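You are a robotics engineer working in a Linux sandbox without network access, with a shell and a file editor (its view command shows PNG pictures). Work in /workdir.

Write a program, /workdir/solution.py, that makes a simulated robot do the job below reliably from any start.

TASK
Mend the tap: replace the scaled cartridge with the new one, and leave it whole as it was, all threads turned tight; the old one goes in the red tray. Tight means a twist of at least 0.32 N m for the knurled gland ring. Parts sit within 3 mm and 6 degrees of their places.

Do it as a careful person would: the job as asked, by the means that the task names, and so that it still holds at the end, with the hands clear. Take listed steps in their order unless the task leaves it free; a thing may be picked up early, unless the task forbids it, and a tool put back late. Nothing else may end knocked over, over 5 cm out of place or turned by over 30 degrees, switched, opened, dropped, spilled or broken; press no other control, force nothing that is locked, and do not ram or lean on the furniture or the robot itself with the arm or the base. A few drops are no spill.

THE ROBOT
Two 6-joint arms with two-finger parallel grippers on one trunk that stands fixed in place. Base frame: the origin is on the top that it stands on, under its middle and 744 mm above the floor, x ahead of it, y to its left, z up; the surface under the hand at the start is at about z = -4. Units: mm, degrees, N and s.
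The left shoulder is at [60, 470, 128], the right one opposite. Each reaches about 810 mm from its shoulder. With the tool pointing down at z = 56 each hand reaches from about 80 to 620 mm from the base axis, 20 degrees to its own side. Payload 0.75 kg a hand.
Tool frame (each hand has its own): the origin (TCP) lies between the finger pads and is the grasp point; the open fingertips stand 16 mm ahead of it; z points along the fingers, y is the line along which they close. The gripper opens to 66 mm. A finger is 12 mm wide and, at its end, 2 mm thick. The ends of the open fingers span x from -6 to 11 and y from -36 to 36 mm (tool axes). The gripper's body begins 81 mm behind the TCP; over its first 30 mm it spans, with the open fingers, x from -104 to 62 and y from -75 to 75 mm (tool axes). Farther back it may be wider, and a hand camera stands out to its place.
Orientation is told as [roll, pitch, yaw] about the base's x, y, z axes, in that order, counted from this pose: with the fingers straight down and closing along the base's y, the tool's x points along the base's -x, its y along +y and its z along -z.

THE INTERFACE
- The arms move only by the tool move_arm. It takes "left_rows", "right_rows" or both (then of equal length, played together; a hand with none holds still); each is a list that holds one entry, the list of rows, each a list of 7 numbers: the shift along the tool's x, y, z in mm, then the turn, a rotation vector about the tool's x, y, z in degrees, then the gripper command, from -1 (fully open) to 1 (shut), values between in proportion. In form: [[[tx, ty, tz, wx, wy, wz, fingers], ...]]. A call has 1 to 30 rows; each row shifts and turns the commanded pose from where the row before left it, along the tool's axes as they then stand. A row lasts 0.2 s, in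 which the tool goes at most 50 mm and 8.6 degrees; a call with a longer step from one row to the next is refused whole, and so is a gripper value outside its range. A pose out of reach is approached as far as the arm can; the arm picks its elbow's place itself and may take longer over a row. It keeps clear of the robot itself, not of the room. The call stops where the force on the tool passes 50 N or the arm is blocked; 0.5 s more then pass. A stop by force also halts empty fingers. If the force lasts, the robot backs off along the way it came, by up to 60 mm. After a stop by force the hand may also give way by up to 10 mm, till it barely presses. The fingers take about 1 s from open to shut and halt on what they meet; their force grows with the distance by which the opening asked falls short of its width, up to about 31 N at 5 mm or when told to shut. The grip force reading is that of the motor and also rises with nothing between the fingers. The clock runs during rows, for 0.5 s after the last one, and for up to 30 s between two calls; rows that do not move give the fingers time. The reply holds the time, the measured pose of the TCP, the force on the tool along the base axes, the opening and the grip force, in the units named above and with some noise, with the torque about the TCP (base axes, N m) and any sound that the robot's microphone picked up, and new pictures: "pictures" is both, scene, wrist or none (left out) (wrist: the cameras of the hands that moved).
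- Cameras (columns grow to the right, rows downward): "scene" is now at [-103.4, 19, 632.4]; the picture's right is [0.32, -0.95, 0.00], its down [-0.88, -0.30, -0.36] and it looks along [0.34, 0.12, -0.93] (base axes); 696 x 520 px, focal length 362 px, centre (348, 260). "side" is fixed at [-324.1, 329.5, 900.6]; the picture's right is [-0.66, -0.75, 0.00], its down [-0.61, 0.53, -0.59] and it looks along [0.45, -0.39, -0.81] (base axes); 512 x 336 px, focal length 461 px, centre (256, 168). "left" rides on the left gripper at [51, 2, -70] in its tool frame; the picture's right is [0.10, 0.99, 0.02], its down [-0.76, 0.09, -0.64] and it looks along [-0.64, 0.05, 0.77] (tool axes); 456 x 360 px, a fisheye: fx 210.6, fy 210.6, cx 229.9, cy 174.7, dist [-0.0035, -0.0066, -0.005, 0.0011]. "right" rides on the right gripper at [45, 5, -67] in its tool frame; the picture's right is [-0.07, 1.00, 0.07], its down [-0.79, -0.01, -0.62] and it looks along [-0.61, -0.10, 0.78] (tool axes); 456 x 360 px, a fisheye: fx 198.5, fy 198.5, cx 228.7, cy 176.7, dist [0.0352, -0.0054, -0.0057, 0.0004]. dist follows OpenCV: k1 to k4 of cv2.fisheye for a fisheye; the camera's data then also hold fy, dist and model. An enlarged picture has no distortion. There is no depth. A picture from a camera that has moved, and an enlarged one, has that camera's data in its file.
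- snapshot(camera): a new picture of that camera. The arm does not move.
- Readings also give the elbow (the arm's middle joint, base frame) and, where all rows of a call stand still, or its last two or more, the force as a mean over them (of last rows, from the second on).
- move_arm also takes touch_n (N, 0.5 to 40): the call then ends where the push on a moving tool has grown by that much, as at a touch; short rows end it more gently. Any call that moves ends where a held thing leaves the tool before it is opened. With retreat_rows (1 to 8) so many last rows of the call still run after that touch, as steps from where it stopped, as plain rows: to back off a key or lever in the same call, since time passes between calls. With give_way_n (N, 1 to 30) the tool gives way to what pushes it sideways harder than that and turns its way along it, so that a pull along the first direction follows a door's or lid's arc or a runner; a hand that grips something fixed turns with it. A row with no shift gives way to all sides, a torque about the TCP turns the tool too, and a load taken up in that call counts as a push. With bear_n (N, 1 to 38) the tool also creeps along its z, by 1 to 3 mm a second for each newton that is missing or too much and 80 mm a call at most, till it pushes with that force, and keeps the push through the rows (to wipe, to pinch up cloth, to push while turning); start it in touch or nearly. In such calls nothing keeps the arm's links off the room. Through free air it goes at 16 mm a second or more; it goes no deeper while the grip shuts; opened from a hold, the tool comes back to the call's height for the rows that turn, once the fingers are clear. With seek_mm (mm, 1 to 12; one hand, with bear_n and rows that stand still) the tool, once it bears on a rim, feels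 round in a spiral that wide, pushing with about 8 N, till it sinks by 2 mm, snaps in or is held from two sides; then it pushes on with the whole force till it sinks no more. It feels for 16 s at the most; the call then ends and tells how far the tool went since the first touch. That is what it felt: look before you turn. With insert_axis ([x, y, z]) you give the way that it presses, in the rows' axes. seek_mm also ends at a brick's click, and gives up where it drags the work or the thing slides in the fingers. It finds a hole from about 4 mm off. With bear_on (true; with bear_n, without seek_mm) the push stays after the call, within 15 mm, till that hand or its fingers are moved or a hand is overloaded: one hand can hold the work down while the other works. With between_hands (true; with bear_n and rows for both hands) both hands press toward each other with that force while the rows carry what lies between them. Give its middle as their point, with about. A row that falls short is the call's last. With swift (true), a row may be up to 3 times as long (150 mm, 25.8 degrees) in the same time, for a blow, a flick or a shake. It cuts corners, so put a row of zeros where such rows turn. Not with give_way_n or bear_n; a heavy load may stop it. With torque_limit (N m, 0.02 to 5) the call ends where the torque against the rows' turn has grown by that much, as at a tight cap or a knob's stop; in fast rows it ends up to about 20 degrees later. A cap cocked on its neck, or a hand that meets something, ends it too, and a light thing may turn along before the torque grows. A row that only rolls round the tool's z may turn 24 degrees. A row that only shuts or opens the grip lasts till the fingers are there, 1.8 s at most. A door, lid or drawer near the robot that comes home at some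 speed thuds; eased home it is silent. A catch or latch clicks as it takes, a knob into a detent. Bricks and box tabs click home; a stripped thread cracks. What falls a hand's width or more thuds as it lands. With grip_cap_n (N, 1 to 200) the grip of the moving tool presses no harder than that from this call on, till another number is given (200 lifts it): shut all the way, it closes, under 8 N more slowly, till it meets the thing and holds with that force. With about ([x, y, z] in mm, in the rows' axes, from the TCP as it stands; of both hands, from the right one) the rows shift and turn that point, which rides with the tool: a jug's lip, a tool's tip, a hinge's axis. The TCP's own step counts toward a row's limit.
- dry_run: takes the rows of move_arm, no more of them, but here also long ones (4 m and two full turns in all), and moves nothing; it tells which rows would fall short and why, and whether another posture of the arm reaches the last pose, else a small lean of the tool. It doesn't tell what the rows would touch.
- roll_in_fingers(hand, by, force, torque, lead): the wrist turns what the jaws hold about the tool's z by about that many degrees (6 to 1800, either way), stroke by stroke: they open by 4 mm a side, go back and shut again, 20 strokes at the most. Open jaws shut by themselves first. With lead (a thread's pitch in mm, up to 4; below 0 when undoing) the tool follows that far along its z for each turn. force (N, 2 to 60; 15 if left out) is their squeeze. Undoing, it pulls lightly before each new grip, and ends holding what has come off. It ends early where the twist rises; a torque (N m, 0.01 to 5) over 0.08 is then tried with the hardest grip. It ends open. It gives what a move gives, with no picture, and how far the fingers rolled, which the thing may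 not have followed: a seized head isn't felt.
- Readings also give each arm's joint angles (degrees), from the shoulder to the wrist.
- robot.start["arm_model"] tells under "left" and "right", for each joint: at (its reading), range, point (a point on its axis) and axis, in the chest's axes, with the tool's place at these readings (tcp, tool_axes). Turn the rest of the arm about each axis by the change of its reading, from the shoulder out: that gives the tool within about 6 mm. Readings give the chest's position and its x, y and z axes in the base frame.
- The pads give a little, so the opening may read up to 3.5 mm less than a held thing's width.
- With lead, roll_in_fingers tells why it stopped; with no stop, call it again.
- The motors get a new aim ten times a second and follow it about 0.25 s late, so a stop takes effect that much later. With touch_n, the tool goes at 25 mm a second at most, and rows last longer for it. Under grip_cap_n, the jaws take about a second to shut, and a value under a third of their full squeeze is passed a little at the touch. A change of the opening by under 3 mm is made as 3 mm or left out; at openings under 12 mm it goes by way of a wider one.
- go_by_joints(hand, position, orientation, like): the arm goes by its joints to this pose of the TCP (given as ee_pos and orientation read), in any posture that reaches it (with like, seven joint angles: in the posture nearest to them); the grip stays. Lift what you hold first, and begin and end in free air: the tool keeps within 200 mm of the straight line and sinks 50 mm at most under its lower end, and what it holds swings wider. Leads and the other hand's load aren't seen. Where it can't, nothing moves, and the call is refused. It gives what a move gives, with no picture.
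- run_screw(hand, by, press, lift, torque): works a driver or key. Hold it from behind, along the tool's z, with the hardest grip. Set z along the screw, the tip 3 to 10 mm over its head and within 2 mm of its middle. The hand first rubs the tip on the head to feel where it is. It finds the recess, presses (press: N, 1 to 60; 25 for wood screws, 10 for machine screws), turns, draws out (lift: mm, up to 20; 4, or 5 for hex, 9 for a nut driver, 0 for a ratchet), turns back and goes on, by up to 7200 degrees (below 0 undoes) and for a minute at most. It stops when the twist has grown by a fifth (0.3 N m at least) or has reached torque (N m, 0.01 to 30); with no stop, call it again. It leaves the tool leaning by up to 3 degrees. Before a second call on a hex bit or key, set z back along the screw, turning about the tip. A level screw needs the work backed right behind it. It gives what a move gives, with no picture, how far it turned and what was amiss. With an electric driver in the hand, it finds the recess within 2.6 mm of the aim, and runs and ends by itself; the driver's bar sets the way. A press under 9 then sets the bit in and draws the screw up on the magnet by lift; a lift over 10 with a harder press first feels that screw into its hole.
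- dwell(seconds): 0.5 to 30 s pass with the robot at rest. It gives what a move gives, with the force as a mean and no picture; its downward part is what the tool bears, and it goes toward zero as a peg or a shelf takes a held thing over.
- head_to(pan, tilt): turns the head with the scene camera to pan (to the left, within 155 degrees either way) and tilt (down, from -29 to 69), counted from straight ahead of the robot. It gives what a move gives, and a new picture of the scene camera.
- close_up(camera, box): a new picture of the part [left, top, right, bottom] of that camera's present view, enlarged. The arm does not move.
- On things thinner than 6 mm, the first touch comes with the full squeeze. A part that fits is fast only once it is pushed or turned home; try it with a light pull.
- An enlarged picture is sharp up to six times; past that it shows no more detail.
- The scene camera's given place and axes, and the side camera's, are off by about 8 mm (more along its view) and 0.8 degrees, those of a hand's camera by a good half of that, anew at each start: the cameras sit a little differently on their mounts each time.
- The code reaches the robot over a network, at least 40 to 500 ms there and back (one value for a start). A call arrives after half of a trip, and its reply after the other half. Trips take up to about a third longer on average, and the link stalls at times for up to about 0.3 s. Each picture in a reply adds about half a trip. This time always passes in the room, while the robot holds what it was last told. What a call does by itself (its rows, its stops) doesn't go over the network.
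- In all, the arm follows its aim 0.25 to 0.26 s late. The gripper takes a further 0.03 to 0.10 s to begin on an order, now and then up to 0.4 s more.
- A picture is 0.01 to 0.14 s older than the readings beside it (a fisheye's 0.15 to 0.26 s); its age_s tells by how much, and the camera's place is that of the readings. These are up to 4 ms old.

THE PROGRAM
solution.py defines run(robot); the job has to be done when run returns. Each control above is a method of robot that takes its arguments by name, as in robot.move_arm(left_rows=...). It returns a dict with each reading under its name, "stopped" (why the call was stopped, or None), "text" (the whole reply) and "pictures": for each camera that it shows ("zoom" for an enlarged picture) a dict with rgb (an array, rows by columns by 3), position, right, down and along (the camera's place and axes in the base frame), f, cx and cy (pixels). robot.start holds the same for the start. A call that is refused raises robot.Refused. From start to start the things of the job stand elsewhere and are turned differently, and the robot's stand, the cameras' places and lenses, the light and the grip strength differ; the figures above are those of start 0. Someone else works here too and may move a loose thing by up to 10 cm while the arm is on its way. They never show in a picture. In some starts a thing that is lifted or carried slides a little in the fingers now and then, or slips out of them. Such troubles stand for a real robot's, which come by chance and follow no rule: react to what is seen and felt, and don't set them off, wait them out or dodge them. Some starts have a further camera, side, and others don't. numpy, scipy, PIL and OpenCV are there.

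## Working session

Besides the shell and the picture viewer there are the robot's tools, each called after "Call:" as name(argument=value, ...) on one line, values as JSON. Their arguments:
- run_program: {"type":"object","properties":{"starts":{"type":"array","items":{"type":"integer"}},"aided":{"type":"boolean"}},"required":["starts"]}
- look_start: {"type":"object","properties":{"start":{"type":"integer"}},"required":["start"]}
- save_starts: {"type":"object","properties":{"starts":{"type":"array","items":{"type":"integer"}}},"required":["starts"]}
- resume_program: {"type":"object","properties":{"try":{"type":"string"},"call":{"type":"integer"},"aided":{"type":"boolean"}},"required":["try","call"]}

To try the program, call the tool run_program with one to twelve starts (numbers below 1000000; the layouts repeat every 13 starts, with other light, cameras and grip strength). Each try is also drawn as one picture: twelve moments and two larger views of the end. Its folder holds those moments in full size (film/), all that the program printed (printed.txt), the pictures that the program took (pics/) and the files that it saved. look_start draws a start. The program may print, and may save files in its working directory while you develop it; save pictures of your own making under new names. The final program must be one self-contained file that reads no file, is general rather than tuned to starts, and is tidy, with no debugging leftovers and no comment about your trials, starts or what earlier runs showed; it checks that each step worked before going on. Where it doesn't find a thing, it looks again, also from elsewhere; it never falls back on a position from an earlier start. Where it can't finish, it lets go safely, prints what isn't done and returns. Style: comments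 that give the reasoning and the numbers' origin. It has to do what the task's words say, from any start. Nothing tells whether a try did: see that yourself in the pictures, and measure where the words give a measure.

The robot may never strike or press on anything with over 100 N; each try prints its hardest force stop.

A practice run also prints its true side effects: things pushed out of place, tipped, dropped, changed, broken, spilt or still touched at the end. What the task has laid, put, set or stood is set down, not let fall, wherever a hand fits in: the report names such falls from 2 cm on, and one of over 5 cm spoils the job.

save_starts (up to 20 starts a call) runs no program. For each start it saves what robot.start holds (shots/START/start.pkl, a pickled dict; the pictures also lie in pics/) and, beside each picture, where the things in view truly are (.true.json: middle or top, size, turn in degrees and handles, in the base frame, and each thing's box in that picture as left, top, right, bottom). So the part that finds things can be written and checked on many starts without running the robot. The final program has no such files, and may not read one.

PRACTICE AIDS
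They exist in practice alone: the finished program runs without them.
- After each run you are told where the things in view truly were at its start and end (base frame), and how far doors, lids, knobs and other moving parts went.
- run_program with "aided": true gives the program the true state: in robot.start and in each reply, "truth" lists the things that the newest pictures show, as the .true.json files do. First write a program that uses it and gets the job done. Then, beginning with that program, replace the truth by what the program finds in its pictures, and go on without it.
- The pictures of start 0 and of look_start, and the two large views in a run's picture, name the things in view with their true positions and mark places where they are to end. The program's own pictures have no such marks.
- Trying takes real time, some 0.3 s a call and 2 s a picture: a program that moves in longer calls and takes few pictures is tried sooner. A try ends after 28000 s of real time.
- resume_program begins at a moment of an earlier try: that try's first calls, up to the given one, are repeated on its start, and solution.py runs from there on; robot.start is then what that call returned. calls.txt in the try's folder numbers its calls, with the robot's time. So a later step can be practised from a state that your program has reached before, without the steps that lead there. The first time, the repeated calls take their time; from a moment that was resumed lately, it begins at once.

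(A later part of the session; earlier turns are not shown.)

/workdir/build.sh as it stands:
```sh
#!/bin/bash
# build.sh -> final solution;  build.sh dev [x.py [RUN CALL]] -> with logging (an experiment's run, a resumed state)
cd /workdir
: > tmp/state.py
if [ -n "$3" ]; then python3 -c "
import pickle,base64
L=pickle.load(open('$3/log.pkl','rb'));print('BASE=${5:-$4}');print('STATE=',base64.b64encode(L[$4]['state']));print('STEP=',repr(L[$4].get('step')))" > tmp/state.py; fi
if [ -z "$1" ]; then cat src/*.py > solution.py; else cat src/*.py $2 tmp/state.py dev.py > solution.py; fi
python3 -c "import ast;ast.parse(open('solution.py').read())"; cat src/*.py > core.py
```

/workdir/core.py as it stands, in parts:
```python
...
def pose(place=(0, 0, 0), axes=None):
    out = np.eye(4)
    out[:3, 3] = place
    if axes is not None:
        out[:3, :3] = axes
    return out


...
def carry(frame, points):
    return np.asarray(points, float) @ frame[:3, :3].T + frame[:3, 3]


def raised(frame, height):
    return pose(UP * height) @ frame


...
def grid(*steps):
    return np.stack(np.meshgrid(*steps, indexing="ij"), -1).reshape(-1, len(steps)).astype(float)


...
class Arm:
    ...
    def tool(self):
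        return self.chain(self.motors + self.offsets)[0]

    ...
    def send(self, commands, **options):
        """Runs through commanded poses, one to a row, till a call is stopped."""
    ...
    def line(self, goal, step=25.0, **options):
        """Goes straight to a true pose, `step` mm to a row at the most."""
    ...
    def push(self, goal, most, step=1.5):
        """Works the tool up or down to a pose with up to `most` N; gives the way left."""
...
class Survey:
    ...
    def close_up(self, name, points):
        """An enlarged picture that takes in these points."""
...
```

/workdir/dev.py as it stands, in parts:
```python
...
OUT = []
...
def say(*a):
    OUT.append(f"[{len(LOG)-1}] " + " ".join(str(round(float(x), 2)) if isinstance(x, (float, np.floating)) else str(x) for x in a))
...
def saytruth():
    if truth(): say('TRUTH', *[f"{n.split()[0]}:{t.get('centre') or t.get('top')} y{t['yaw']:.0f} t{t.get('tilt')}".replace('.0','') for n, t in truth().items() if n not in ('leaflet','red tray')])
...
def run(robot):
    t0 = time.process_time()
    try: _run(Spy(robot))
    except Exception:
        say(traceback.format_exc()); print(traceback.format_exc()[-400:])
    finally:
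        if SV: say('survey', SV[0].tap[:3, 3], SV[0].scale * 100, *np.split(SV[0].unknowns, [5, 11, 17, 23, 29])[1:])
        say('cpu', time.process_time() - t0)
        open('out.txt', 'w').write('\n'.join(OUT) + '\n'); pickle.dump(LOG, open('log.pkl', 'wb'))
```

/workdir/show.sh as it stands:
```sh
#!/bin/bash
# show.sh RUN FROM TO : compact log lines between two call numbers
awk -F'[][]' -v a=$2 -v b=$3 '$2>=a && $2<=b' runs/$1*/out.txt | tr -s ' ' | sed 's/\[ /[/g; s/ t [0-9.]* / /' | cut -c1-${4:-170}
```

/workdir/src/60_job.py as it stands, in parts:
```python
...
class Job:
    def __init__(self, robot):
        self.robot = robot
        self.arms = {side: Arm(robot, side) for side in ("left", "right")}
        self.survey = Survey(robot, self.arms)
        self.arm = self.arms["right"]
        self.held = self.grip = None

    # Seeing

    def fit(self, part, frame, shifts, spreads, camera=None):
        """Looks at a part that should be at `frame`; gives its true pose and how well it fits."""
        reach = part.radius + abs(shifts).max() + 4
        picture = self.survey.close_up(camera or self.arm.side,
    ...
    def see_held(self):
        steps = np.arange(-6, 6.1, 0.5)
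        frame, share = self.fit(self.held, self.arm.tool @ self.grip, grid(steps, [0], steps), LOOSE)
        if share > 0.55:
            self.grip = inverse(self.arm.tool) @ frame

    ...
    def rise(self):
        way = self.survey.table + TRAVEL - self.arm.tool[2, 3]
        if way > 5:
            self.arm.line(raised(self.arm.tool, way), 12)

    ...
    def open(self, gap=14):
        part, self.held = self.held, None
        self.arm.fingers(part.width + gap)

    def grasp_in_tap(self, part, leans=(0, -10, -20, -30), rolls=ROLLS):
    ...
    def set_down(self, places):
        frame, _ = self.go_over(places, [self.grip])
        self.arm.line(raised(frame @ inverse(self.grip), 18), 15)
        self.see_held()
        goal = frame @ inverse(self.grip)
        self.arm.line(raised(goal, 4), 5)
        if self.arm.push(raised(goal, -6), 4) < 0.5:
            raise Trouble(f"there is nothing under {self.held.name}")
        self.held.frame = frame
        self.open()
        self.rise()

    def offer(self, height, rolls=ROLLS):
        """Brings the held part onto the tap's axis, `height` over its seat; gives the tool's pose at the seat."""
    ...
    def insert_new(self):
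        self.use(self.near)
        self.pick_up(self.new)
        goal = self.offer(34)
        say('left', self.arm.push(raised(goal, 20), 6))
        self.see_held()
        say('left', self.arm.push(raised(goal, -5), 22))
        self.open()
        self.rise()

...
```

View /workdir/tmp/a.png

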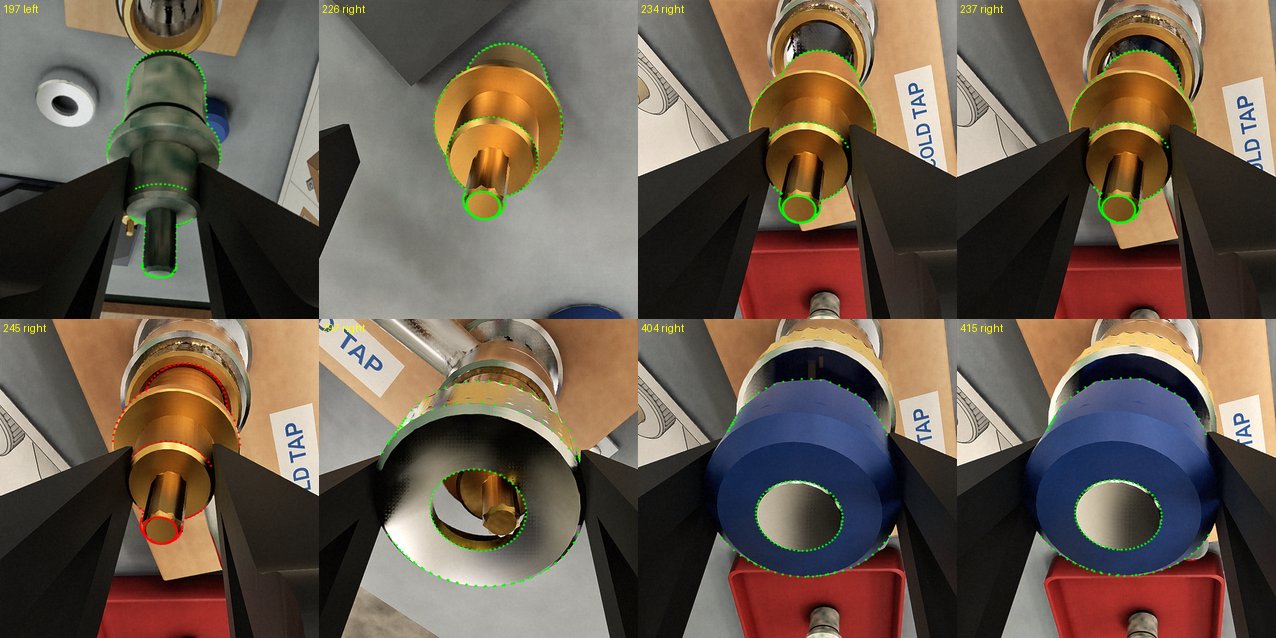

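```bash
cd /workdir && ./show.sh 028 183 212 | grep '\] [lr] \['|sed 's/Tz.* w/w/' | paste - - ; ./show.sh 028 405 422 | grep '\] [lr] \['|sed 's/Tz.* w/w/'| paste - - 
```

```text
[183] l [135.5 -105.6 136.3] [0. -19.5 -82.5] F [2.5 -16.2 5.8] w 66.0 0.1	[184] l [134.9 -105.4 133.4] [-0.2 -19.6 -82.5] F [2.5 -21.3 4. ] w 66.0 0.1
[185] l [135.4 -104.4 134.5] [0. -19.3 -82.5] F [-1.2 9.8 -7.8] w 66.0 0.1	[186] l [135.5 -106.4 137.3] [0.1 -19.8 -82.7] F [0. 9.2 -6.5] w 66.0 0.0
[187] l [134.6 -108.7 138.2] [-0. -20.4 -82.7] F [0.3 6.2 -1.6] w 18.5 33.4	[188] l [134.6 -108.3 138.2] [-0. -20.4 -82.8] F [1.2 -8.1 -0.4] w 18.5 33.0
[189] l [134.6 -106.9 138.1] [0.1 -19.9 -82.8] F [-2.1 11.4 -8.8] w 18.5 32.8	[190] l [134.6 -106.8 138.1] [0. -19.9 -82.7] F [-0.8 7.8 -7.2] w 18.5 33.3
[191] l [134.6 -107. 138.1] [0.2 -20. -82.8] F [-1.4 9.5 -8.5] w 18.5 33.0	[192] l [135. -108.1 139.9] [0.3 -20.3 -82.9] F [-1.2 3.4 -13.1] w 18.5 33.0
[193] l [135.2 -108.8 141.6] [0.3 -20.4 -82.8] F [-2.5 17. -19.4] w 18.5 33.3	[194] l [135.2 -108.8 141.7] [0.3 -20.4 -82.8] F [0.5 -7.7 -8.8] w 18.5 32.9
[195] l [136.1 -111.9 157.6] [0.5 -22.4 -82.9] F [0.9 -7.6 -5.7] w 18.5 32.9	[196] l [135.9 -111.9 181.8] [0.4 -22.4 -82.9] F [-2.8 24. -8.8] w 18.5 32.8
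[199] l [192.4 105.1 183.3] [0. -22.4 -70.3] F [4.2 -16.8 3.9] w 18.5 33.5	[200] l [191.8 104.6 75. ] [0. -22.5 -70.1] F [2.6 -2.1 6.6] w 18.5 33.2
[202] l [191.3 105.6 60. ] [-0.1 -22.8 -70.1] F [0.3 -2.3 6.4] w 18.5 32.8	[203] l [192. 105.8 59.9] [0.2 -22.9 -70.1] F [1.9 -2.7 4.4] w 18.5 32.9
[204] l [191.2 106.3 58.9] [0.2 -22.9 -70.5] F [0.9 -2.5 5. ] w 18.5 33.4	[205] l [190.8 106.8 56.4] [-0. -22.5 -70. ] F [-2.5 6.2 2.4] w 18.5 33.0
[206] l [191.5 104.8 56.6] [0.1 -23.2 -70.3] F [1.5 -2.9 5.9] w 18.5 33.2	[207] l [191.1 106.3 55.2] [-0.2 -22.6 -70.3] F [-0.6 -2.8 4.2] w 18.5 33.3
[208] l [192.1 105.9 53.8] [0.1 -22.9 -70.4] F [2.8 -2.5 8.6] w 18.5 33.0	[209] l [191.5 105.2 53.8] [0. -23.1 -70.3] F [0.7 -1.2 4.7] w 18.5 32.3
[210] l [191.5 105.3 53.7] [0. -23.1 -70.3] F [2.5 -6.2 7.7] w 18.5 32.7	[211] l [189.9 107.8 50.6] [-0.1 -22.1 -70.4] F [-2. 1.2 4.8] w 33.3 0.1
[212] l [190.1 109.3 182.5] [0. -22.2 -70.5] F [-0.1 -0.5 -10.1] w 33.3 0.0	
[405] r [135.9 -106.6 155.1] [0.9 0.1 78.4] F [2. 1.6 4.2] w 38.3 32.5	[406] r [135.7 -106.2 154.1] [0.8 -0. 78.3] F [2.7 2.5 7.1] w 38.3 32.9
[407] r [135.8 -106.8 152.1] [0.7 -0. 78.3] F [2. 4.9 7.7] w 38.3 32.6	[408] r [135.5 -106.7 151. ] [0.8 0.2 78.2] F [0.6 -4.4 0.8] w 38.3 33.1
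[409] r [135.5 -106.7 150. ] [1. 0.1 78.6] F [2.6 5. 5.6] w 38.3 33.2	[410] r [135.4 -106.6 149.3] [0.9 0.1 78.4] F [1.6 -2. 3.1] w 38.3 33.3
[411] r [135.4 -106.4 148.5] [0.9 0.1 78.4] F [2.7 3.7 7.7] w 38.3 32.6	[412] r [135.4 -106.4 148.1] [0.9 0.1 78.4] F [2.7 4. 8.3] w 38.3 32.6
[413] r [135.4 -106.7 147.4] [0.9 -0. 78.4] F [3.8 6.7 14.2] w 38.3 33.1	[414] r [135.3 -106.7 147.3] [0.9 -0. 78.4] F [1.3 1.3 12.8] w 38.3 33.1
[416] r [135.3 -106.7 147.3] [1. -0. 78.4] F [1. -5.1 3.3] w 38.3 33.0	[417] r [135.2 -106.7 147.3] [0.9 -0. 78.3] F [0.5 -7.3 7.7] w 38.3 33.0
[418] r [135.2 -106.6 147.3] [0.9 -0. 78.3] F [2.2 1.9 14. ] w 38.3 32.7	[419] r [135.1 -106.6 147.3] [0.9 -0. 78.3] F [0.8 1.4 17.7] w 38.3 33.1
[420] r [134.9 -106.7 146.9] [1. -0. 78.2] F [1.5 5.5 21.5] w 38.3 33.4	[421] r [134.5 -108.5 136.5] [1. 1.7 78.5] F [0.2 0.1 3.6] w 54.1 0.1
[422] r [134. -109.3 181.5] [1.1 2. 78.3] F [-0.3 -0.2 -9.4] w 54.1 0.0	
```

```bash
cd /workdir && grep -h heard runs/028*/out.txt | sed 's/ .*heard/ heard/' | tr '\n' ' '; grep -h stopped runs/028*/out.txt | sed 's/ .*stopped/ stopped/' | head -3; python3 - <<'E'
s=open('src/60_job.py').read()
s=s.replace('''        part, self.held = self.held, None
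''','''        part, self.held = self.held, None
        self.arm.line(self.arm.tool, load=0)
''')
s=s.replace('''        say('left', self.arm.push(raised(goal, 20), 6))
        self.see_held()
        say('left', self.arm.push(raised(goal, -5), 22))
''','''        arm = self.arm
        say('left', arm.push(raised(goal, 20), 6))
        for load in (6, 8, 10, 12, 14, 16, 18, 18, 18):
            arm.line(raised(goal, arm.tool[2, 3] - goal[2, 3] - 3), 1, load=-load)
            arm.send([pose(goal[:3, 0] * way) @ arm.command for way in [6, 6, -6, -6] * 2 + [0]])
            self.survey.close_up(arm.side,carry(arm.tool,grid([-22,25],[-25,25],[-15,40])));saytruth()
            if arm.tool[2, 3] < goal[2, 3] - 2: break
''')
open('src/60_job.py','w').write(s)
E
./build.sh dev "" runs/028_start7 212
```

```text
(no output)
```

Call:
resume_program(try="028_start7", call=212, aided=true)

```text
start 7: the program ran to its end; ended at 700 s after 216 calls; force stops 0; side effects: none; picture: runs/029_start7/film.png
truly, at the start (base frame, mm): new cartridge middle [145.0, -345.0, 28.0], turned -105.0 degrees; knurled gland ring middle [130.0, -104.0, 96.0], turned -88.0 degrees; blue tap knob middle [130.0, -104.0, 129.0], turned -88.0 degrees; red tray top [188.0, 110.0, -1.0], turned -100.0 degrees; leaflet middle [363.0, -194.0, 123.0], turned -70.0 degrees
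truly, at the end (base frame, mm): new cartridge middle [131.0, -105.0, 99.0], turned -85.0 degrees; knurled gland ring middle [130.0, -104.0, 96.0], turned 16.0 degrees; blue tap knob middle [130.0, -104.0, 129.0], turned -83.0 degrees; scaled cartridge middle [187.0, 110.0, 32.0], turned -79.0 degrees; red tray top [189.0, 109.0, -1.0], turned -100.0 degrees; leaflet middle [363.0, -194.0, 123.0], turned -70.0 degrees; red tray middle [189.0, 109.0, 10.0], turned -100.0 degrees
```

```bash
cd /workdir && ./show.sh 029 244 275 | grep -v '^ \|SEE'|sed 's/TRUTH.*new/new/; s/ \(knurled\|blue\|scaled\):.*//; s/Tz.* w/w/' | paste - - -; grep -h 'heard\|left \|TRUTH\|====' runs/029*/out.txt | sed 's/ .*heard/ heard/' | tail -9
```

```text
[244] r [136.2 -104.1 147.5] [0.4 1.7 78.2] F [0.8 9.6 5.4] w 18.5 33.2	[245] r [136.2 -104.4 147.2] [0.4 1.7 78.2] F [1.1 5.2 6. ] w 18.5 33.0	[246] r [136.1 -104.9 144.9] [0.4 1.7 78.2] F [-1.3 -6.9 2. ] w 18.5 32.9
[247] r [136.1 -104.9 144.9] [0.4 1.7 78.2] F [-0.1 -1.6 7.8] w 18.5 33.2	[248] r [136.1 -104.8 144.9] [0.4 1.7 78.2] F [-2.2 -7.8 8. ] w 18.5 33.2	[249] r [136.1 -104.8 144.9] [0.4 1.7 78.2] F [-0.6 -6.1 11.2] w 18.5 33.0
[249] left 3.31	[250] r [136.6 -103.4 143.4] [0.4 1.2 78.2] F [1.9 10.9 20.6] w 18.5 33.5	[251] r [136.1 -104.9 138.7] [0.4 2.3 78.3] F [1.2 7.9 16.7] w 18.5 33.2
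[252] new:[131, -104, 116] y-82 t1	[253] r [136.1 -105. 138.6] [0.4 1.5 78.3] F [3.4 13.4 18.6] w 18.5 33.0	[254] r [136. -105.5 137.4] [0.4 1.8 78.3] F [3. 11.4 17.8] w 18.5 33.3
[255] new:[131, -105, 116] y-82 t1	[256] r [136.1 -104.9 137.3] [0.4 1.6 78.3] F [1.7 1.3 23.2] w 18.5 33.2	[257] r [136.5 -102.5 133.4] [0.3 1.8 78.3] F [3.2 11.3 21.8] w 18.5 32.9
[258] new:[131, -103, 114] y-82 t5	[259] r [136.4 -103. 133.2] [0.3 0.5 78.3] F [3.4 20.1 17.3] w 18.5 32.6	[260] r [135.8 -106.1 132.1] [0.3 1.3 78.3] F [2. 14.2 16.8] w 18.5 32.6
[261] new:[131, -105, 113] y-82 t1	[262] r [135.8 -106.1 132.1] [0.4 1.3 78.4] F [-3.7 -14.8 13.3] w 18.5 32.7	[263] r [136.2 -104. 130.3] [0.4 2. 78.5] F [0.8 8.3 24.5] w 18.5 33.3
[264] new:[131, -104, 112] y-83 t3	[265] r [136. -104.5 130.1] [0.4 1.3 78.4] F [3.4 12.5 26.7] w 18.5 32.9	[266] r [135.9 -105.5 129.3] [0.3 1.5 77.9] F [3. 10.4 24.4] w 18.5 32.9
[267] new:[131, -105, 111] y-83 t1	[268] r [135.9 -105.4 129.3] [0.3 1.5 78. ] F [-1.8 -5.3 23.4] w 18.5 33.0	[269] r [136.2 -103.9 127.7] [0.4 1.6 78.4] F [0.6 1.4 26.4] w 18.5 33.1
[270] new:[131, -103, 110] y-83 t2	[271] r [136. -104.5 126.2] [0.4 1.1 78.4] F [2.8 8.5 29.7] w 18.5 32.6	[272] r [135.8 -104.9 123.7] [0.3 1.9 78. ] F [2.9 11.5 30.7] w 18.5 32.6
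[273] new:[131, -104, 105] y-84 t2	[274] r [136.1 -104.9 121.7] [0.4 1.5 78.4] F [1.1 10.1 32.6] w 18.5 33.0	[275] r [136.2 -105.3 119.5] [0.4 1.7 78.4] F [1.7 14.8 30.3] w 18.5 33.2
[279] TRUTH scaled:[187, 110, 32] y-79 t0 blue:[190, -230, 9] y-138 t0 knurled:[74, -233, 4] y-137 t0 new:[131, -105, 101] y-83 t1
[279] ===== screw_ring
[329] left 2.87
[374] TRUTH scaled:[187, 110, 32] y-79 t0 blue:[190, -230, 9] y-138 t0 knurled:[130, -104, 96] y16 t0 new:[131, -105, 99] y-85 t0
[374] ===== push_knob
[411] left -1.0
[421] heard: snap
[423] left 2.63
[428] TRUTH scaled:[187, 110, 32] y-79 t0 blue:[130, -104, 129] y-83 t0 knurled:[130, -104, 96] y16 t0 new:[131, -105, 99] y-85 t0
```

```bash
cd /workdir && ./show.sh 029 324 373 | grep -v '^ \|SEE'|sed 's/ r / /' | paste - - ;  ./show.sh 029 414 425 | grep -v '^ \|SEE'|sed 's/Tz.* w/w/' | paste - -
```

```text
[324] [135.3 -108. 119.7] [-0.1 0.7 -131.7] F [-1.8 -7.3 -1.2] Tz -0.05 w 45.9 33.1	[325] [134.8 -107.2 119.1] [-0.1 1. -131.7] F [3.5 9.5 3.5] Tz 0.04 w 45.9 33.0
[326] [134.8 -107.7 117.2] [-0.2 1. -131.7] F [0.9 5.3 1.5] Tz -0.04 w 45.9 32.7	[327] [134.8 -107.6 117.2] [-0.2 1. -131.7] F [1.5 8.5 10.6] Tz 0.01 w 45.9 32.5
[328] [134.8 -107.6 117.2] [-0.2 1. -131.7] F [0.4 5. 12.9] Tz 0.0 w 45.9 33.5	[329] [134.8 -107.6 117.2] [-0.2 1. -131.7] F [1.7 7.6 15.2] Tz -0.04 w 45.9 33.1
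[329] left 2.87	[330] [134.5 -107.4 115. ] [0.9 0.6 -70.6] F [1.9 8.9 7.6] Tz 0.03 w 46.2 32.6
[331] [134.5 -107.4 115. ] [0.9 0.6 -70.8] F [1.1 2.4 1.4] Tz 0.0 w 45.9 32.9	[332] [134.8 -107.4 115. ] [1. 0.6 -70.7] F [1. 1.5 -0.3] Tz -0.02 w 61.1 0.1
[333] [134.3 -107. 115. ] [-0.3 1.2 -131.8] F [-1.5 -4.3 -3.5] Tz -0.02 w 61.1 0.1	[334] [135.3 -107.4 115.3] [-0.1 1.3 -131.4] F [-0.9 -1.1 -1.1] Tz 0.02 w 46.2 32.9
[335] [134.4 -107.3 115.2] [1. 0.6 -70. ] F [-0.4 -2.5 0. ] Tz 0.08 w 45.9 32.0	[336] [134.4 -107.3 115.1] [1. 0.6 -70.2] F [0. 1.8 -0.2] Tz 0.05 w 45.9 32.1
[337] [134.8 -107.2 115.2] [1.1 0.6 -70.1] F [1.1 2.2 0.4] Tz -0.02 w 61.1 0.0	[338] [134.4 -107.2 115.2] [-0.1 1.2 -131.7] F [-1.7 -9.9 -4.1] Tz -0.06 w 61.1 0.0
[339] [135.2 -105.6 114.5] [-0.4 0.8 -131.7] F [-4.1 -14.1 -4.5] Tz 0.01 w 61.1 0.1	[340] [135.1 -107.2 114.6] [-0.2 0.5 -131.7] F [0.5 7.1 1.8] Tz -0.03 w 61.1 0.0
[341] [135.4 -107.4 114.5] [-0.1 0.5 -131.7] F [3. 9.3 4. ] Tz -0.01 w 46.5 32.6	[342] [134.5 -107.2 113.5] [0.3 0.3 -70.3] F [2.6 8. 0.1] Tz 0.12 w 46.5 32.8
[343] [134.5 -107.2 113.5] [0.3 0.3 -70.6] F [1.3 -0.4 -0.7] Tz -0.1 w 46.5 32.4	[344] [134.2 -107.6 113.5] [0.2 0.2 -70.1] F [-1.5 -4.4 -4.1] Tz 0.0 w 61.7 0.1
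[345] [134.7 -107.1 113.5] [-0.1 0.5 -132.4] F [-1.8 -6.2 -2.7] Tz 0.01 w 61.7 0.1	[346] [134.1 -107.6 112.9] [-0.1 0.4 -131.7] F [0.8 7.2 4.4] Tz -0.03 w 61.7 0.1
[347] [134.4 -107.8 112.9] [0. 0.4 -131.7] F [0.1 5.6 4.3] Tz -0.01 w 46.5 33.0	[348] [134.8 -108.1 111.8] [-0. 0.2 -70.3] F [-0.6 3.3 0. ] Tz 0.18 w 46.5 32.7
[349] [134.8 -108.1 111.8] [-0. 0.2 -70.5] F [-1.6 -2.5 -3.6] Tz -0.05 w 46.5 32.7	[350] [134.6 -108. 111.8] [-0. 0.2 -70.5] F [-0.5 -0.5 -0.7] Tz -0.02 w 61.7 0.1
[351] [134.7 -108. 111.8] [-0.3 0.1 -132.2] F [-0.7 -4.8 -2.8] Tz 0.0 w 61.7 0.0	[352] [134.7 -108. 111.8] [-0.2 0.2 -131.4] F [-0.8 -1.9 0.8] Tz 0.0 w 46.2 32.9
[353] [131.8 -109.1 111.4] [-0.2 0.4 23.1] F [-2.9 -2. 5. ] Tz -0.03 w 46.5 32.6 stopped in row 24 (right hand): the torque grew by the amount asked; the commanded pose	[354] [131.8 -109.1 111.4] [-0.2 0.4 23.2] F [-3.3 -5.6 -3.9] Tz -0.07 w 46.5 32.9
[355] [131.5 -109.1 111.5] [-0.1 0.5 23.3] F [-0.4 0. -0.6] Tz 0.0 w 61.4 0.1	[356] [134.9 -107. 111.7] [0.1 0.5 -132.1] F [0.7 3. -2.8] Tz 0.0 w 61.4 0.0
[357] [138.6 -104.4 111.8] [-0.4 1.3 -131.6] F [0.5 10.3 3.2] Tz -0.01 w 61.4 0.0	[358] [137.5 -105.1 111.5] [-0.3 1.1 -131.5] F [2.3 7.9 1.8] Tz 0.06 w 61.4 0.1
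[359] [137.1 -106.5 110.3] [-0.1 0.8 -131.9] F [2.9 7.6 0.2] Tz 0.02 w 61.4 0.1	[360] [136.6 -107.7 110.1] [0. 0.5 -131.6] F [1.4 9.6 1.9] Tz 0.02 w 61.4 0.0
[361] [136.1 -106.9 110.3] [-0.2 0.6 -131.7] F [2.5 9.5 3.4] Tz 0.02 w 61.4 0.1	[362] [135.5 -108. 108.8] [-0.2 0.4 -131.7] F [3.1 9.8 3.1] Tz 0.03 w 61.4 0.0
[363] [134.9 -107.8 109.1] [-0.3 0.4 -131.7] F [2.5 8.3 5.6] Tz -0.03 w 46.9 32.9	[364] [134.9 -107.9 109.1] [-0.3 0.3 -134.3] F [1.3 5.2 2.2] Tz 0.09 w 46.9 33.2
[365] [134.9 -107.9 109.1] [-0.3 0.3 -136.4] F [2.3 11.5 3.6] Tz 0.25 w 46.9 33.4	[366] [134.9 -107.9 109.1] [-0.3 0.3 -138.4] F [2.8 6. 2.5] Tz 0.47 w 46.9 32.4
[367] [134.9 -107.9 109.1] [-0.3 0.2 -141.8] F [2.2 5. 2.5] Tz 0.39 w 46.9 33.2	[368] [134.9 -107.9 109.1] [-0.4 0.3 -144.9] F [1.9 5.4 1.4] Tz 0.36 w 46.9 32.7
[369] [134.9 -107.9 109.1] [-0.4 0.3 -148.5] F [2.2 10.3 3.1] Tz 0.16 w 46.5 31.4	[370] [134.8 -108. 109. ] [-0.3 0.2 -151.2] F [2.7 11.3 5.1] Tz 0.38 w 46.2 30.3
[371] [134.5 -108. 108.9] [-0.4 0.2 -153.1] F [1.9 9.7 5.5] Tz 0.61 w 46.2 30.3	[372] [134.4 -108. 108.9] [-0.3 0.3 -153.3] F [-0.1 3.2 2.9] Tz 0.03 w 46.2 30.4
[373] [134.7 -107.5 108.9] [-0.5 0.4 -153. ] F [0.6 3.5 -0.4] Tz -0.1 w 61.1 0.0	
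[414] r [135.2 -104.8 145.6] [0.7 0.2 78.3] F [1. 6.4 6.2] w 38.6 33.2	[415] r [135. -104.7 144.3] [0.7 0.1 78.2] F [0.2 3.5 5.1] w 38.6 32.8
[416] r [135.3 -105.1 143.4] [0.7 0.1 78.3] F [-1. 4.9 5.5] w 38.6 32.1	[417] r [135.2 -104.9 142.1] [0.7 -0. 78.3] F [0.7 2.4 8. ] w 38.6 33.3
[418] r [135.1 -104.5 141.7] [0.7 -0. 78.3] F [-0.6 1.8 7.2] w 38.6 32.7	[419] r [135.1 -104.5 141.5] [0.7 -0. 78.3] F [1.1 3.2 10.4] w 38.6 33.1
[420] r [135.1 -104.5 141.2] [0.7 -0. 78.3] F [0.9 1.7 12.9] w 38.6 32.7	[421] r [135.1 -104.6 140.1] [0.7 -0. 78.3] F [1.2 8.2 16.4] w 38.6 32.6 heard: snap
[422] r [135.1 -104.6 140.1] [0.7 -0. 78.2] F [0.8 5. 17.5] w 38.6 32.9	[423] r [134.8 -104.8 139.5] [0.7 -0.1 78.3] F [2.7 10.2 23.7] w 38.3 32.0
[423] left 2.63	[424] r [134.8 -104.8 139.5] [0.6 -0.1 78.2] F [0.2 -4.7 -3.3] w 38.3 32.1
[425] r [134.4 -104.7 139.5] [0.7 -0.1 78.2] F [-1.6 -4.9 -2.8] w 54.5 0.1	
```

```bash
cd /workdir && python3 - <<'E'
s=open('src/60_job.py').read()
a=s.index("        for load in (6, 8, 10, 12, 14, 16");b=s.index("        self.open()\n        self.rise()\n\n    def screw_ring")
s=s[:a]+'''        for _ in range(3):
            left = arm.push(raised(goal, -3.3), 28, 2.5)
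            say('left', left)
            if left < 1.5:
                break
            arm.line(arm.tool, load=-15)
            arm.send([pose(goal[:3, 0] * way) @ arm.command for way in [6, 6, -6, -6] * 2 + [0]])
'''+s[b:]
open('src/60_job.py','w').write(s)
s=open('dev.py').read()
s=s.replace("print(traceback.format_exc()[-400:])","print(traceback.format_exc().strip().split('\\n')[-1][-150:], [l for l in OUT if '=====' in l][-1:])")
open('dev.py','w').write(s)
E
./build.sh dev
```

```text
(no output)
```

Call:
run_program(starts=[104,105,106,107,108,109,110,112,113,114,115,116], aided=true)

```text
start 104: the program ran to its end; ended at 429 s after 239 calls; force stops 0; side effects: none; picture: runs/030_start104/film.png
truly, at the start (base frame, mm): new cartridge middle [110.0, -191.0, 28.0], turned -107.0 degrees; knurled gland ring middle [111.0, -55.0, 96.0], turned -99.0 degrees; blue tap knob middle [111.0, -55.0, 129.0], turned -99.0 degrees; red tray top [151.0, 264.0, 0.0], turned -98.0 degrees; leaflet middle [316.0, -243.0, 121.0], turned -82.0 degrees; red tray middle [151.0, 264.0, 11.0], turned -98.0 degrees
truly, at the end (base frame, mm): new cartridge middle [110.0, -191.0, 28.0], turned -107.0 degrees; knurled gland ring middle [53.0, -262.0, 4.0], turned 124.0 degrees; blue tap knob middle [22.0, -171.0, 8.0], turned -56.0 degrees; scaled cartridge middle [152.0, 261.0, 32.0], turned -78.0 degrees; red tray top [151.0, 264.0, 0.0], turned -98.0 degrees; leaflet middle [316.0, -243.0, 121.0], turned -82.0 degrees; red tray middle [151.0, 264.0, 11.0], turned -98.0 degrees
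<run_path>.Trouble: the new cartridge is nowhere to be seen ['[234] ===== insert_new']

start 105: the program ran to its end; ended at 334 s after 215 calls; force stops 0; side effects: cw cartridge old is still touched; picture: runs/030_start105/film.png
truly, at the start (base frame, mm): new cartridge middle [67.0, -342.0, 23.0], turned -125.0 degrees; knurled gland ring middle [107.0, -121.0, 89.0], turned -99.0 degrees; blue tap knob middle [107.0, -121.0, 121.0], turned -99.0 degrees; scaled cartridge middle [107.0, -121.0, 92.0], turned -99.0 degrees; red tray top [142.0, 188.0, -4.0], turned -80.0 degrees; leaflet middle [336.0, -167.0, 132.0], turned -92.0 degrees
truly, at the end (base frame, mm): new cartridge middle [67.0, -342.0, 23.0], turned -125.0 degrees; knurled gland ring middle [32.0, -241.0, 0.0], turned 97.0 degrees; blue tap knob middle [136.0, -255.0, 4.0], turned -147.0 degrees; scaled cartridge middle [107.0, -121.0, 111.0], turned -100.0 degrees; red tray top [142.0, 188.0, -4.0], turned -80.0 degrees; leaflet middle [336.0, -167.0, 132.0], turned -92.0 degrees; red tray middle [142.0, 188.0, 7.0], turned -80.0 degrees
<run_path>.Trouble: the fingers missed the old cartridge ['[202] ===== bin_old']

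start 106: the program ran to its end; ended at 217 s after 128 calls; force stops 0; side effects: cw cartridge old is still touched; picture: runs/030_start106/film.png
truly, at the start (base frame, mm): new cartridge middle [158.0, -313.0, 22.0], turned -94.0 degrees; knurled gland ring middle [137.0, -90.0, 88.0], turned 109.0 degrees; blue tap knob middle [137.0, -90.0, 119.0], turned -81.0 degrees; red tray top [48.0, 228.0, -6.0], turned -111.0 degrees; leaflet middle [358.0, -244.0, 125.0], turned -69.0 degrees
truly, at the end (base frame, mm): new cartridge middle [158.0, -313.0, 22.0], turned -94.0 degrees; knurled gland ring middle [137.0, -90.0, 93.0], turned 177.0 degrees; blue tap knob middle [100.0, -222.0, 2.0], turned -148.0 degrees; scaled cartridge middle [137.0, -90.0, 90.0], turned -81.0 degrees; red tray top [48.0, 228.0, -6.0], turned -111.0 degrees; leaflet middle [358.0, -244.0, 125.0], turned -69.0 degrees; red tray middle [48.0, 228.0, 5.0], turned -111.0 degrees
<run_path>.Trouble: stopped in row 1 (right hand): the held thing left the tool; the commanded pose is now the measured one ['[67] ===== undo_ring']

start 107: the program ran to its end; ended at 776 s after 446 calls; force stops 0; side effects: none; picture: runs/030_start107/film.png
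truly, at the start (base frame, mm): new cartridge middle [49.0, -226.0, 31.0], turned -108.0 degrees; knurled gland ring middle [119.0, -40.0, 99.0], turned -63.0 degrees; blue tap knob middle [119.0, -40.0, 130.0], turned -97.0 degrees; red tray top [80.0, 187.0, 4.0], turned -81.0 degrees; leaflet middle [324.0, -73.0, 126.0], turned -104.0 degrees; red tray middle [80.0, 187.0, 15.0], turned -81.0 degrees
truly, at the end (base frame, mm): new cartridge middle [118.0, -39.0, 100.0], turned -112.0 degrees; knurled gland ring middle [119.0, -40.0, 98.0], turned 169.0 degrees; blue tap knob middle [118.0, -39.0, 131.0], turned -79.0 degrees; scaled cartridge middle [80.0, 188.0, 35.0], turned -101.0 degrees; red tray top [80.0, 187.0, 4.0], turned -81.0 degrees; leaflet middle [324.0, -73.0, 126.0], turned -104.0 degrees; red tray middle [80.0, 187.0, 15.0], turned -81.0 degrees

start 108: the program ran to its end; ended at 640 s after 433 calls; force stops 0; side effects: none; picture: runs/030_start108/film.png
truly, at the start (base frame, mm): new cartridge middle [5.0, -339.0, 23.0], turned -99.0 degrees; knurled gland ring middle [114.0, -108.0, 90.0], turned -91.0 degrees; blue tap knob middle [114.0, -108.0, 122.0], turned -91.0 degrees; red tray top [110.0, 204.0, -5.0], turned -86.0 degrees; leaflet middle [342.0, -169.0, 121.0], turned -84.0 degrees
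truly, at the end (base frame, mm): new cartridge middle [114.0, -109.0, 93.0], turned -130.0 degrees; knurled gland ring middle [114.0, -108.0, 90.0], turned -130.0 degrees; blue tap knob middle [114.0, -108.0, 122.0], turned -91.0 degrees; scaled cartridge middle [109.0, 203.0, 27.0], turned -85.0 degrees; red tray top [110.0, 204.0, -5.0], turned -86.0 degrees; leaflet middle [342.0, -169.0, 121.0], turned -84.0 degrees; red tray middle [110.0, 204.0, 6.0], turned -86.0 degrees

start 109: the program ran to its end; ended at 705 s after 492 calls; force stops 0; side effects: none; picture: runs/030_start109/film.png
truly, at the start (base frame, mm): new cartridge middle [36.0, -243.0, 24.0], turned -102.0 degrees; knurled gland ring middle [121.0, -21.0, 90.0], turned -5.0 degrees; blue tap knob middle [121.0, -21.0, 122.0], turned -99.0 degrees; red tray top [176.0, 265.0, -4.0], turned -109.0 degrees; leaflet middle [328.0, -225.0, 120.0], turned -85.0 degrees; red tray middle [176.0, 265.0, 7.0], turned -109.0 degrees
truly, at the end (base frame, mm): new cartridge middle [122.0, -21.0, 103.0], turned -111.0 degrees; knurled gland ring middle [121.0, -21.0, 100.0], turned 51.0 degrees; blue tap knob middle [122.0, -20.0, 132.0], turned -106.0 degrees; scaled cartridge middle [178.0, 261.0, 28.0], turned -84.0 degrees; red tray top [176.0, 265.0, -4.0], turned -109.0 degrees; leaflet middle [328.0, -225.0, 120.0], turned -85.0 degrees; red tray middle [176.0, 265.0, 7.0], turned -109.0 degrees

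start 110: the program ran to its end; ended at 409 s after 245 calls; force stops 0; side effects: cw cartridge old is still touched; picture: runs/030_start110/film.png
truly, at the start (base frame, mm): new cartridge middle [140.0, -357.0, 21.0], turned -61.0 degrees; knurled gland ring middle [116.0, -125.0, 87.0], turned -90.0 degrees; blue tap knob middle [116.0, -125.0, 118.0], turned -90.0 degrees; red tray top [92.0, 191.0, -5.0], turned -84.0 degrees; leaflet middle [369.0, -219.0, 133.0], turned -107.0 degrees
truly, at the end (base frame, mm): new cartridge middle [140.0, -357.0, 21.0], turned -61.0 degrees; knurled gland ring middle [53.0, -250.0, -2.0], turned 172.0 degrees; blue tap knob middle [159.0, -253.0, 3.0], turned -140.0 degrees; scaled cartridge middle [92.0, 189.0, 156.0], turned -89.0 degrees; red tray top [92.0, 191.0, -5.0], turned -84.0 degrees; red tray middle [92.0, 191.0, 6.0], turned -84.0 degrees; leaflet middle [369.0, -219.0, 133.0], turned -107.0 degrees
<run_path>.Trouble: stopped in row 16 (left hand): the arm was blocked (upper arm on something outside); the commanded pose is now the measured one ['[220] ===== bin_old']

start 112: the program ran to its end; ended at 299 s after 212 calls; force stops 0; side effects: cw cartridge old is still touched; picture: runs/030_start112/film.png
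truly, at the start (base frame, mm): new cartridge middle [141.0, -292.0, 24.0], turned -99.0 degrees; knurled gland ring middle [119.0, -126.0, 89.0], turned 15.0 degrees; blue tap knob middle [119.0, -126.0, 119.0], turned -90.0 degrees; red tray top [80.0, 201.0, -3.0], turned -50.0 degrees; leaflet middle [379.0, -126.0, 123.0], turned -105.0 degrees
truly, at the end (base frame, mm): new cartridge middle [141.0, -292.0, 24.0], turned -99.0 degrees; knurled gland ring middle [-7.0, -177.0, 1.0], turned -61.0 degrees; blue tap knob middle [55.0, -251.0, 5.0], turned -44.0 degrees; scaled cartridge middle [115.0, -144.0, 101.0], turned -65.0 degrees; red tray top [80.0, 201.0, -3.0], turned -50.0 degrees; leaflet middle [379.0, -126.0, 123.0], turned -105.0 degrees; red tray middle [80.0, 201.0, 9.0], turned -50.0 degrees
<run_path>.Trouble: the fingers missed the old cartridge ['[134] ===== loosen_old']

start 113: the program ran to its end; ended at 384 s after 225 calls; force stops 0; side effects: none; picture: runs/030_start113/film.png
truly, at the start (base frame, mm): new cartridge middle [63.0, -52.0, 26.0], turned -111.0 degrees; knurled gland ring middle [93.0, 119.0, 92.0], turned -154.0 degrees; blue tap knob middle [93.0, 119.0, 122.0], turned -105.0 degrees; red tray top [248.0, 371.0, -1.0], turned -137.0 degrees; red tray middle [248.0, 371.0, 11.0], turned -137.0 degrees
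truly, at the end (base frame, mm): new cartridge middle [63.0, -52.0, 26.0], turned -111.0 degrees; knurled gland ring middle [248.0, 191.0, 3.0], turned 142.0 degrees; blue tap knob middle [-16.0, 188.0, 7.0], turned -124.0 degrees; scaled cartridge middle [249.0, 370.0, 30.0], turned -48.0 degrees; red tray top [249.0, 368.0, -1.0], turned -137.0 degrees; red tray middle [249.0, 368.0, 11.0], turned -137.0 degrees; leaflet middle [300.0, -113.0, 122.0], turned -91.0 degrees
<run_path>.Trouble: the left hand cannot get to [[ 66. -52.  -2.]] ['[197] ===== insert_new']

start 114: the program ran to its end; ended at 526 s after 390 calls; force stops 0; side effects: cw cartridge old is still touched; picture: runs/030_start114/film.png
truly, at the start (base frame, mm): new cartridge middle [98.0, -253.0, 26.0], turned -66.0 degrees; knurled gland ring middle [139.0, -104.0, 92.0], turned -123.0 degrees; blue tap knob middle [139.0, -104.0, 122.0], turned -86.0 degrees; red tray top [125.0, 226.0, -1.0], turned -115.0 degrees; leaflet middle [437.0, -69.0, 131.0], turned -69.0 degrees
truly, at the end (base frame, mm): new cartridge middle [98.0, -253.0, 26.0], turned -66.0 degrees; knurled gland ring middle [24.0, -192.0, 3.0], turned -74.0 degrees; blue tap knob middle [187.0, -228.0, 7.0], turned -136.0 degrees; scaled cartridge middle [139.0, -105.0, 93.0], turned -92.0 degrees; red tray top [125.0, 226.0, -1.0], turned -115.0 degrees; leaflet middle [437.0, -69.0, 131.0], turned -69.0 degrees; red tray middle [125.0, 226.0, 11.0], turned -115.0 degrees
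<run_path>.Trouble: the old cartridge does not come loose ['[178] ===== loosen_old']

start 115: the program ran to its end; ended at 7 s after 6 calls; force stops 0; side effects: none; picture: runs/030_start115/film.png
truly, at the start (base frame, mm): new cartridge middle [177.0, -262.0, 30.0], turned -100.0 degrees; knurled gland ring middle [139.0, -121.0, 100.0], turned -27.0 degrees; blue tap knob middle [139.0, -121.0, 131.0], turned -88.0 degrees; red tray top [58.0, 172.0, 2.0], turned -86.0 degrees; leaflet middle [359.0, -267.0, 131.0], turned -89.0 degrees
truly, at the end (base frame, mm): new cartridge middle [177.0, -262.0, 30.0], turned -100.0 degrees; knurled gland ring middle [139.0, -121.0, 100.0], turned -27.0 degrees; blue tap knob middle [139.0, -121.0, 131.0], turned -88.0 degrees; red tray top [58.0, 172.0, 2.0], turned -86.0 degrees; leaflet middle [359.0, -267.0, 131.0], turned -89.0 degrees; red tray middle [58.0, 172.0, 12.0], turned -86.0 degrees
<run_path>.Trouble: the tap is nowhere to be seen ['[0] ===== look_round']

start 116: the program ran to its end; ended at 564 s after 400 calls; force stops 0; side effects: none; picture: runs/030_start116/film.png
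truly, at the start (base frame, mm): new cartridge middle [127.0, -345.0, 32.0], turned -115.0 degrees; knurled gland ring middle [128.0, -122.0, 100.0], turned -2.0 degrees; blue tap knob middle [128.0, -122.0, 132.0], turned -93.0 degrees; red tray top [128.0, 156.0, 3.0], turned -61.0 degrees; leaflet middle [401.0, -256.0, 136.0], turned -109.0 degrees
truly, at the end (base frame, mm): new cartridge middle [128.0, -121.0, 102.0], turned -98.0 degrees; knurled gland ring middle [128.0, -122.0, 99.0], turned -39.0 degrees; blue tap knob middle [128.0, -121.0, 133.0], turned -92.0 degrees; scaled cartridge middle [123.0, 156.0, 36.0], turned -87.0 degrees; red tray top [128.0, 156.0, 3.0], turned -61.0 degrees; leaflet middle [401.0, -256.0, 136.0], turned -109.0 degrees; red tray middle [128.0, 156.0, 14.0], turned -61.0 degrees
```

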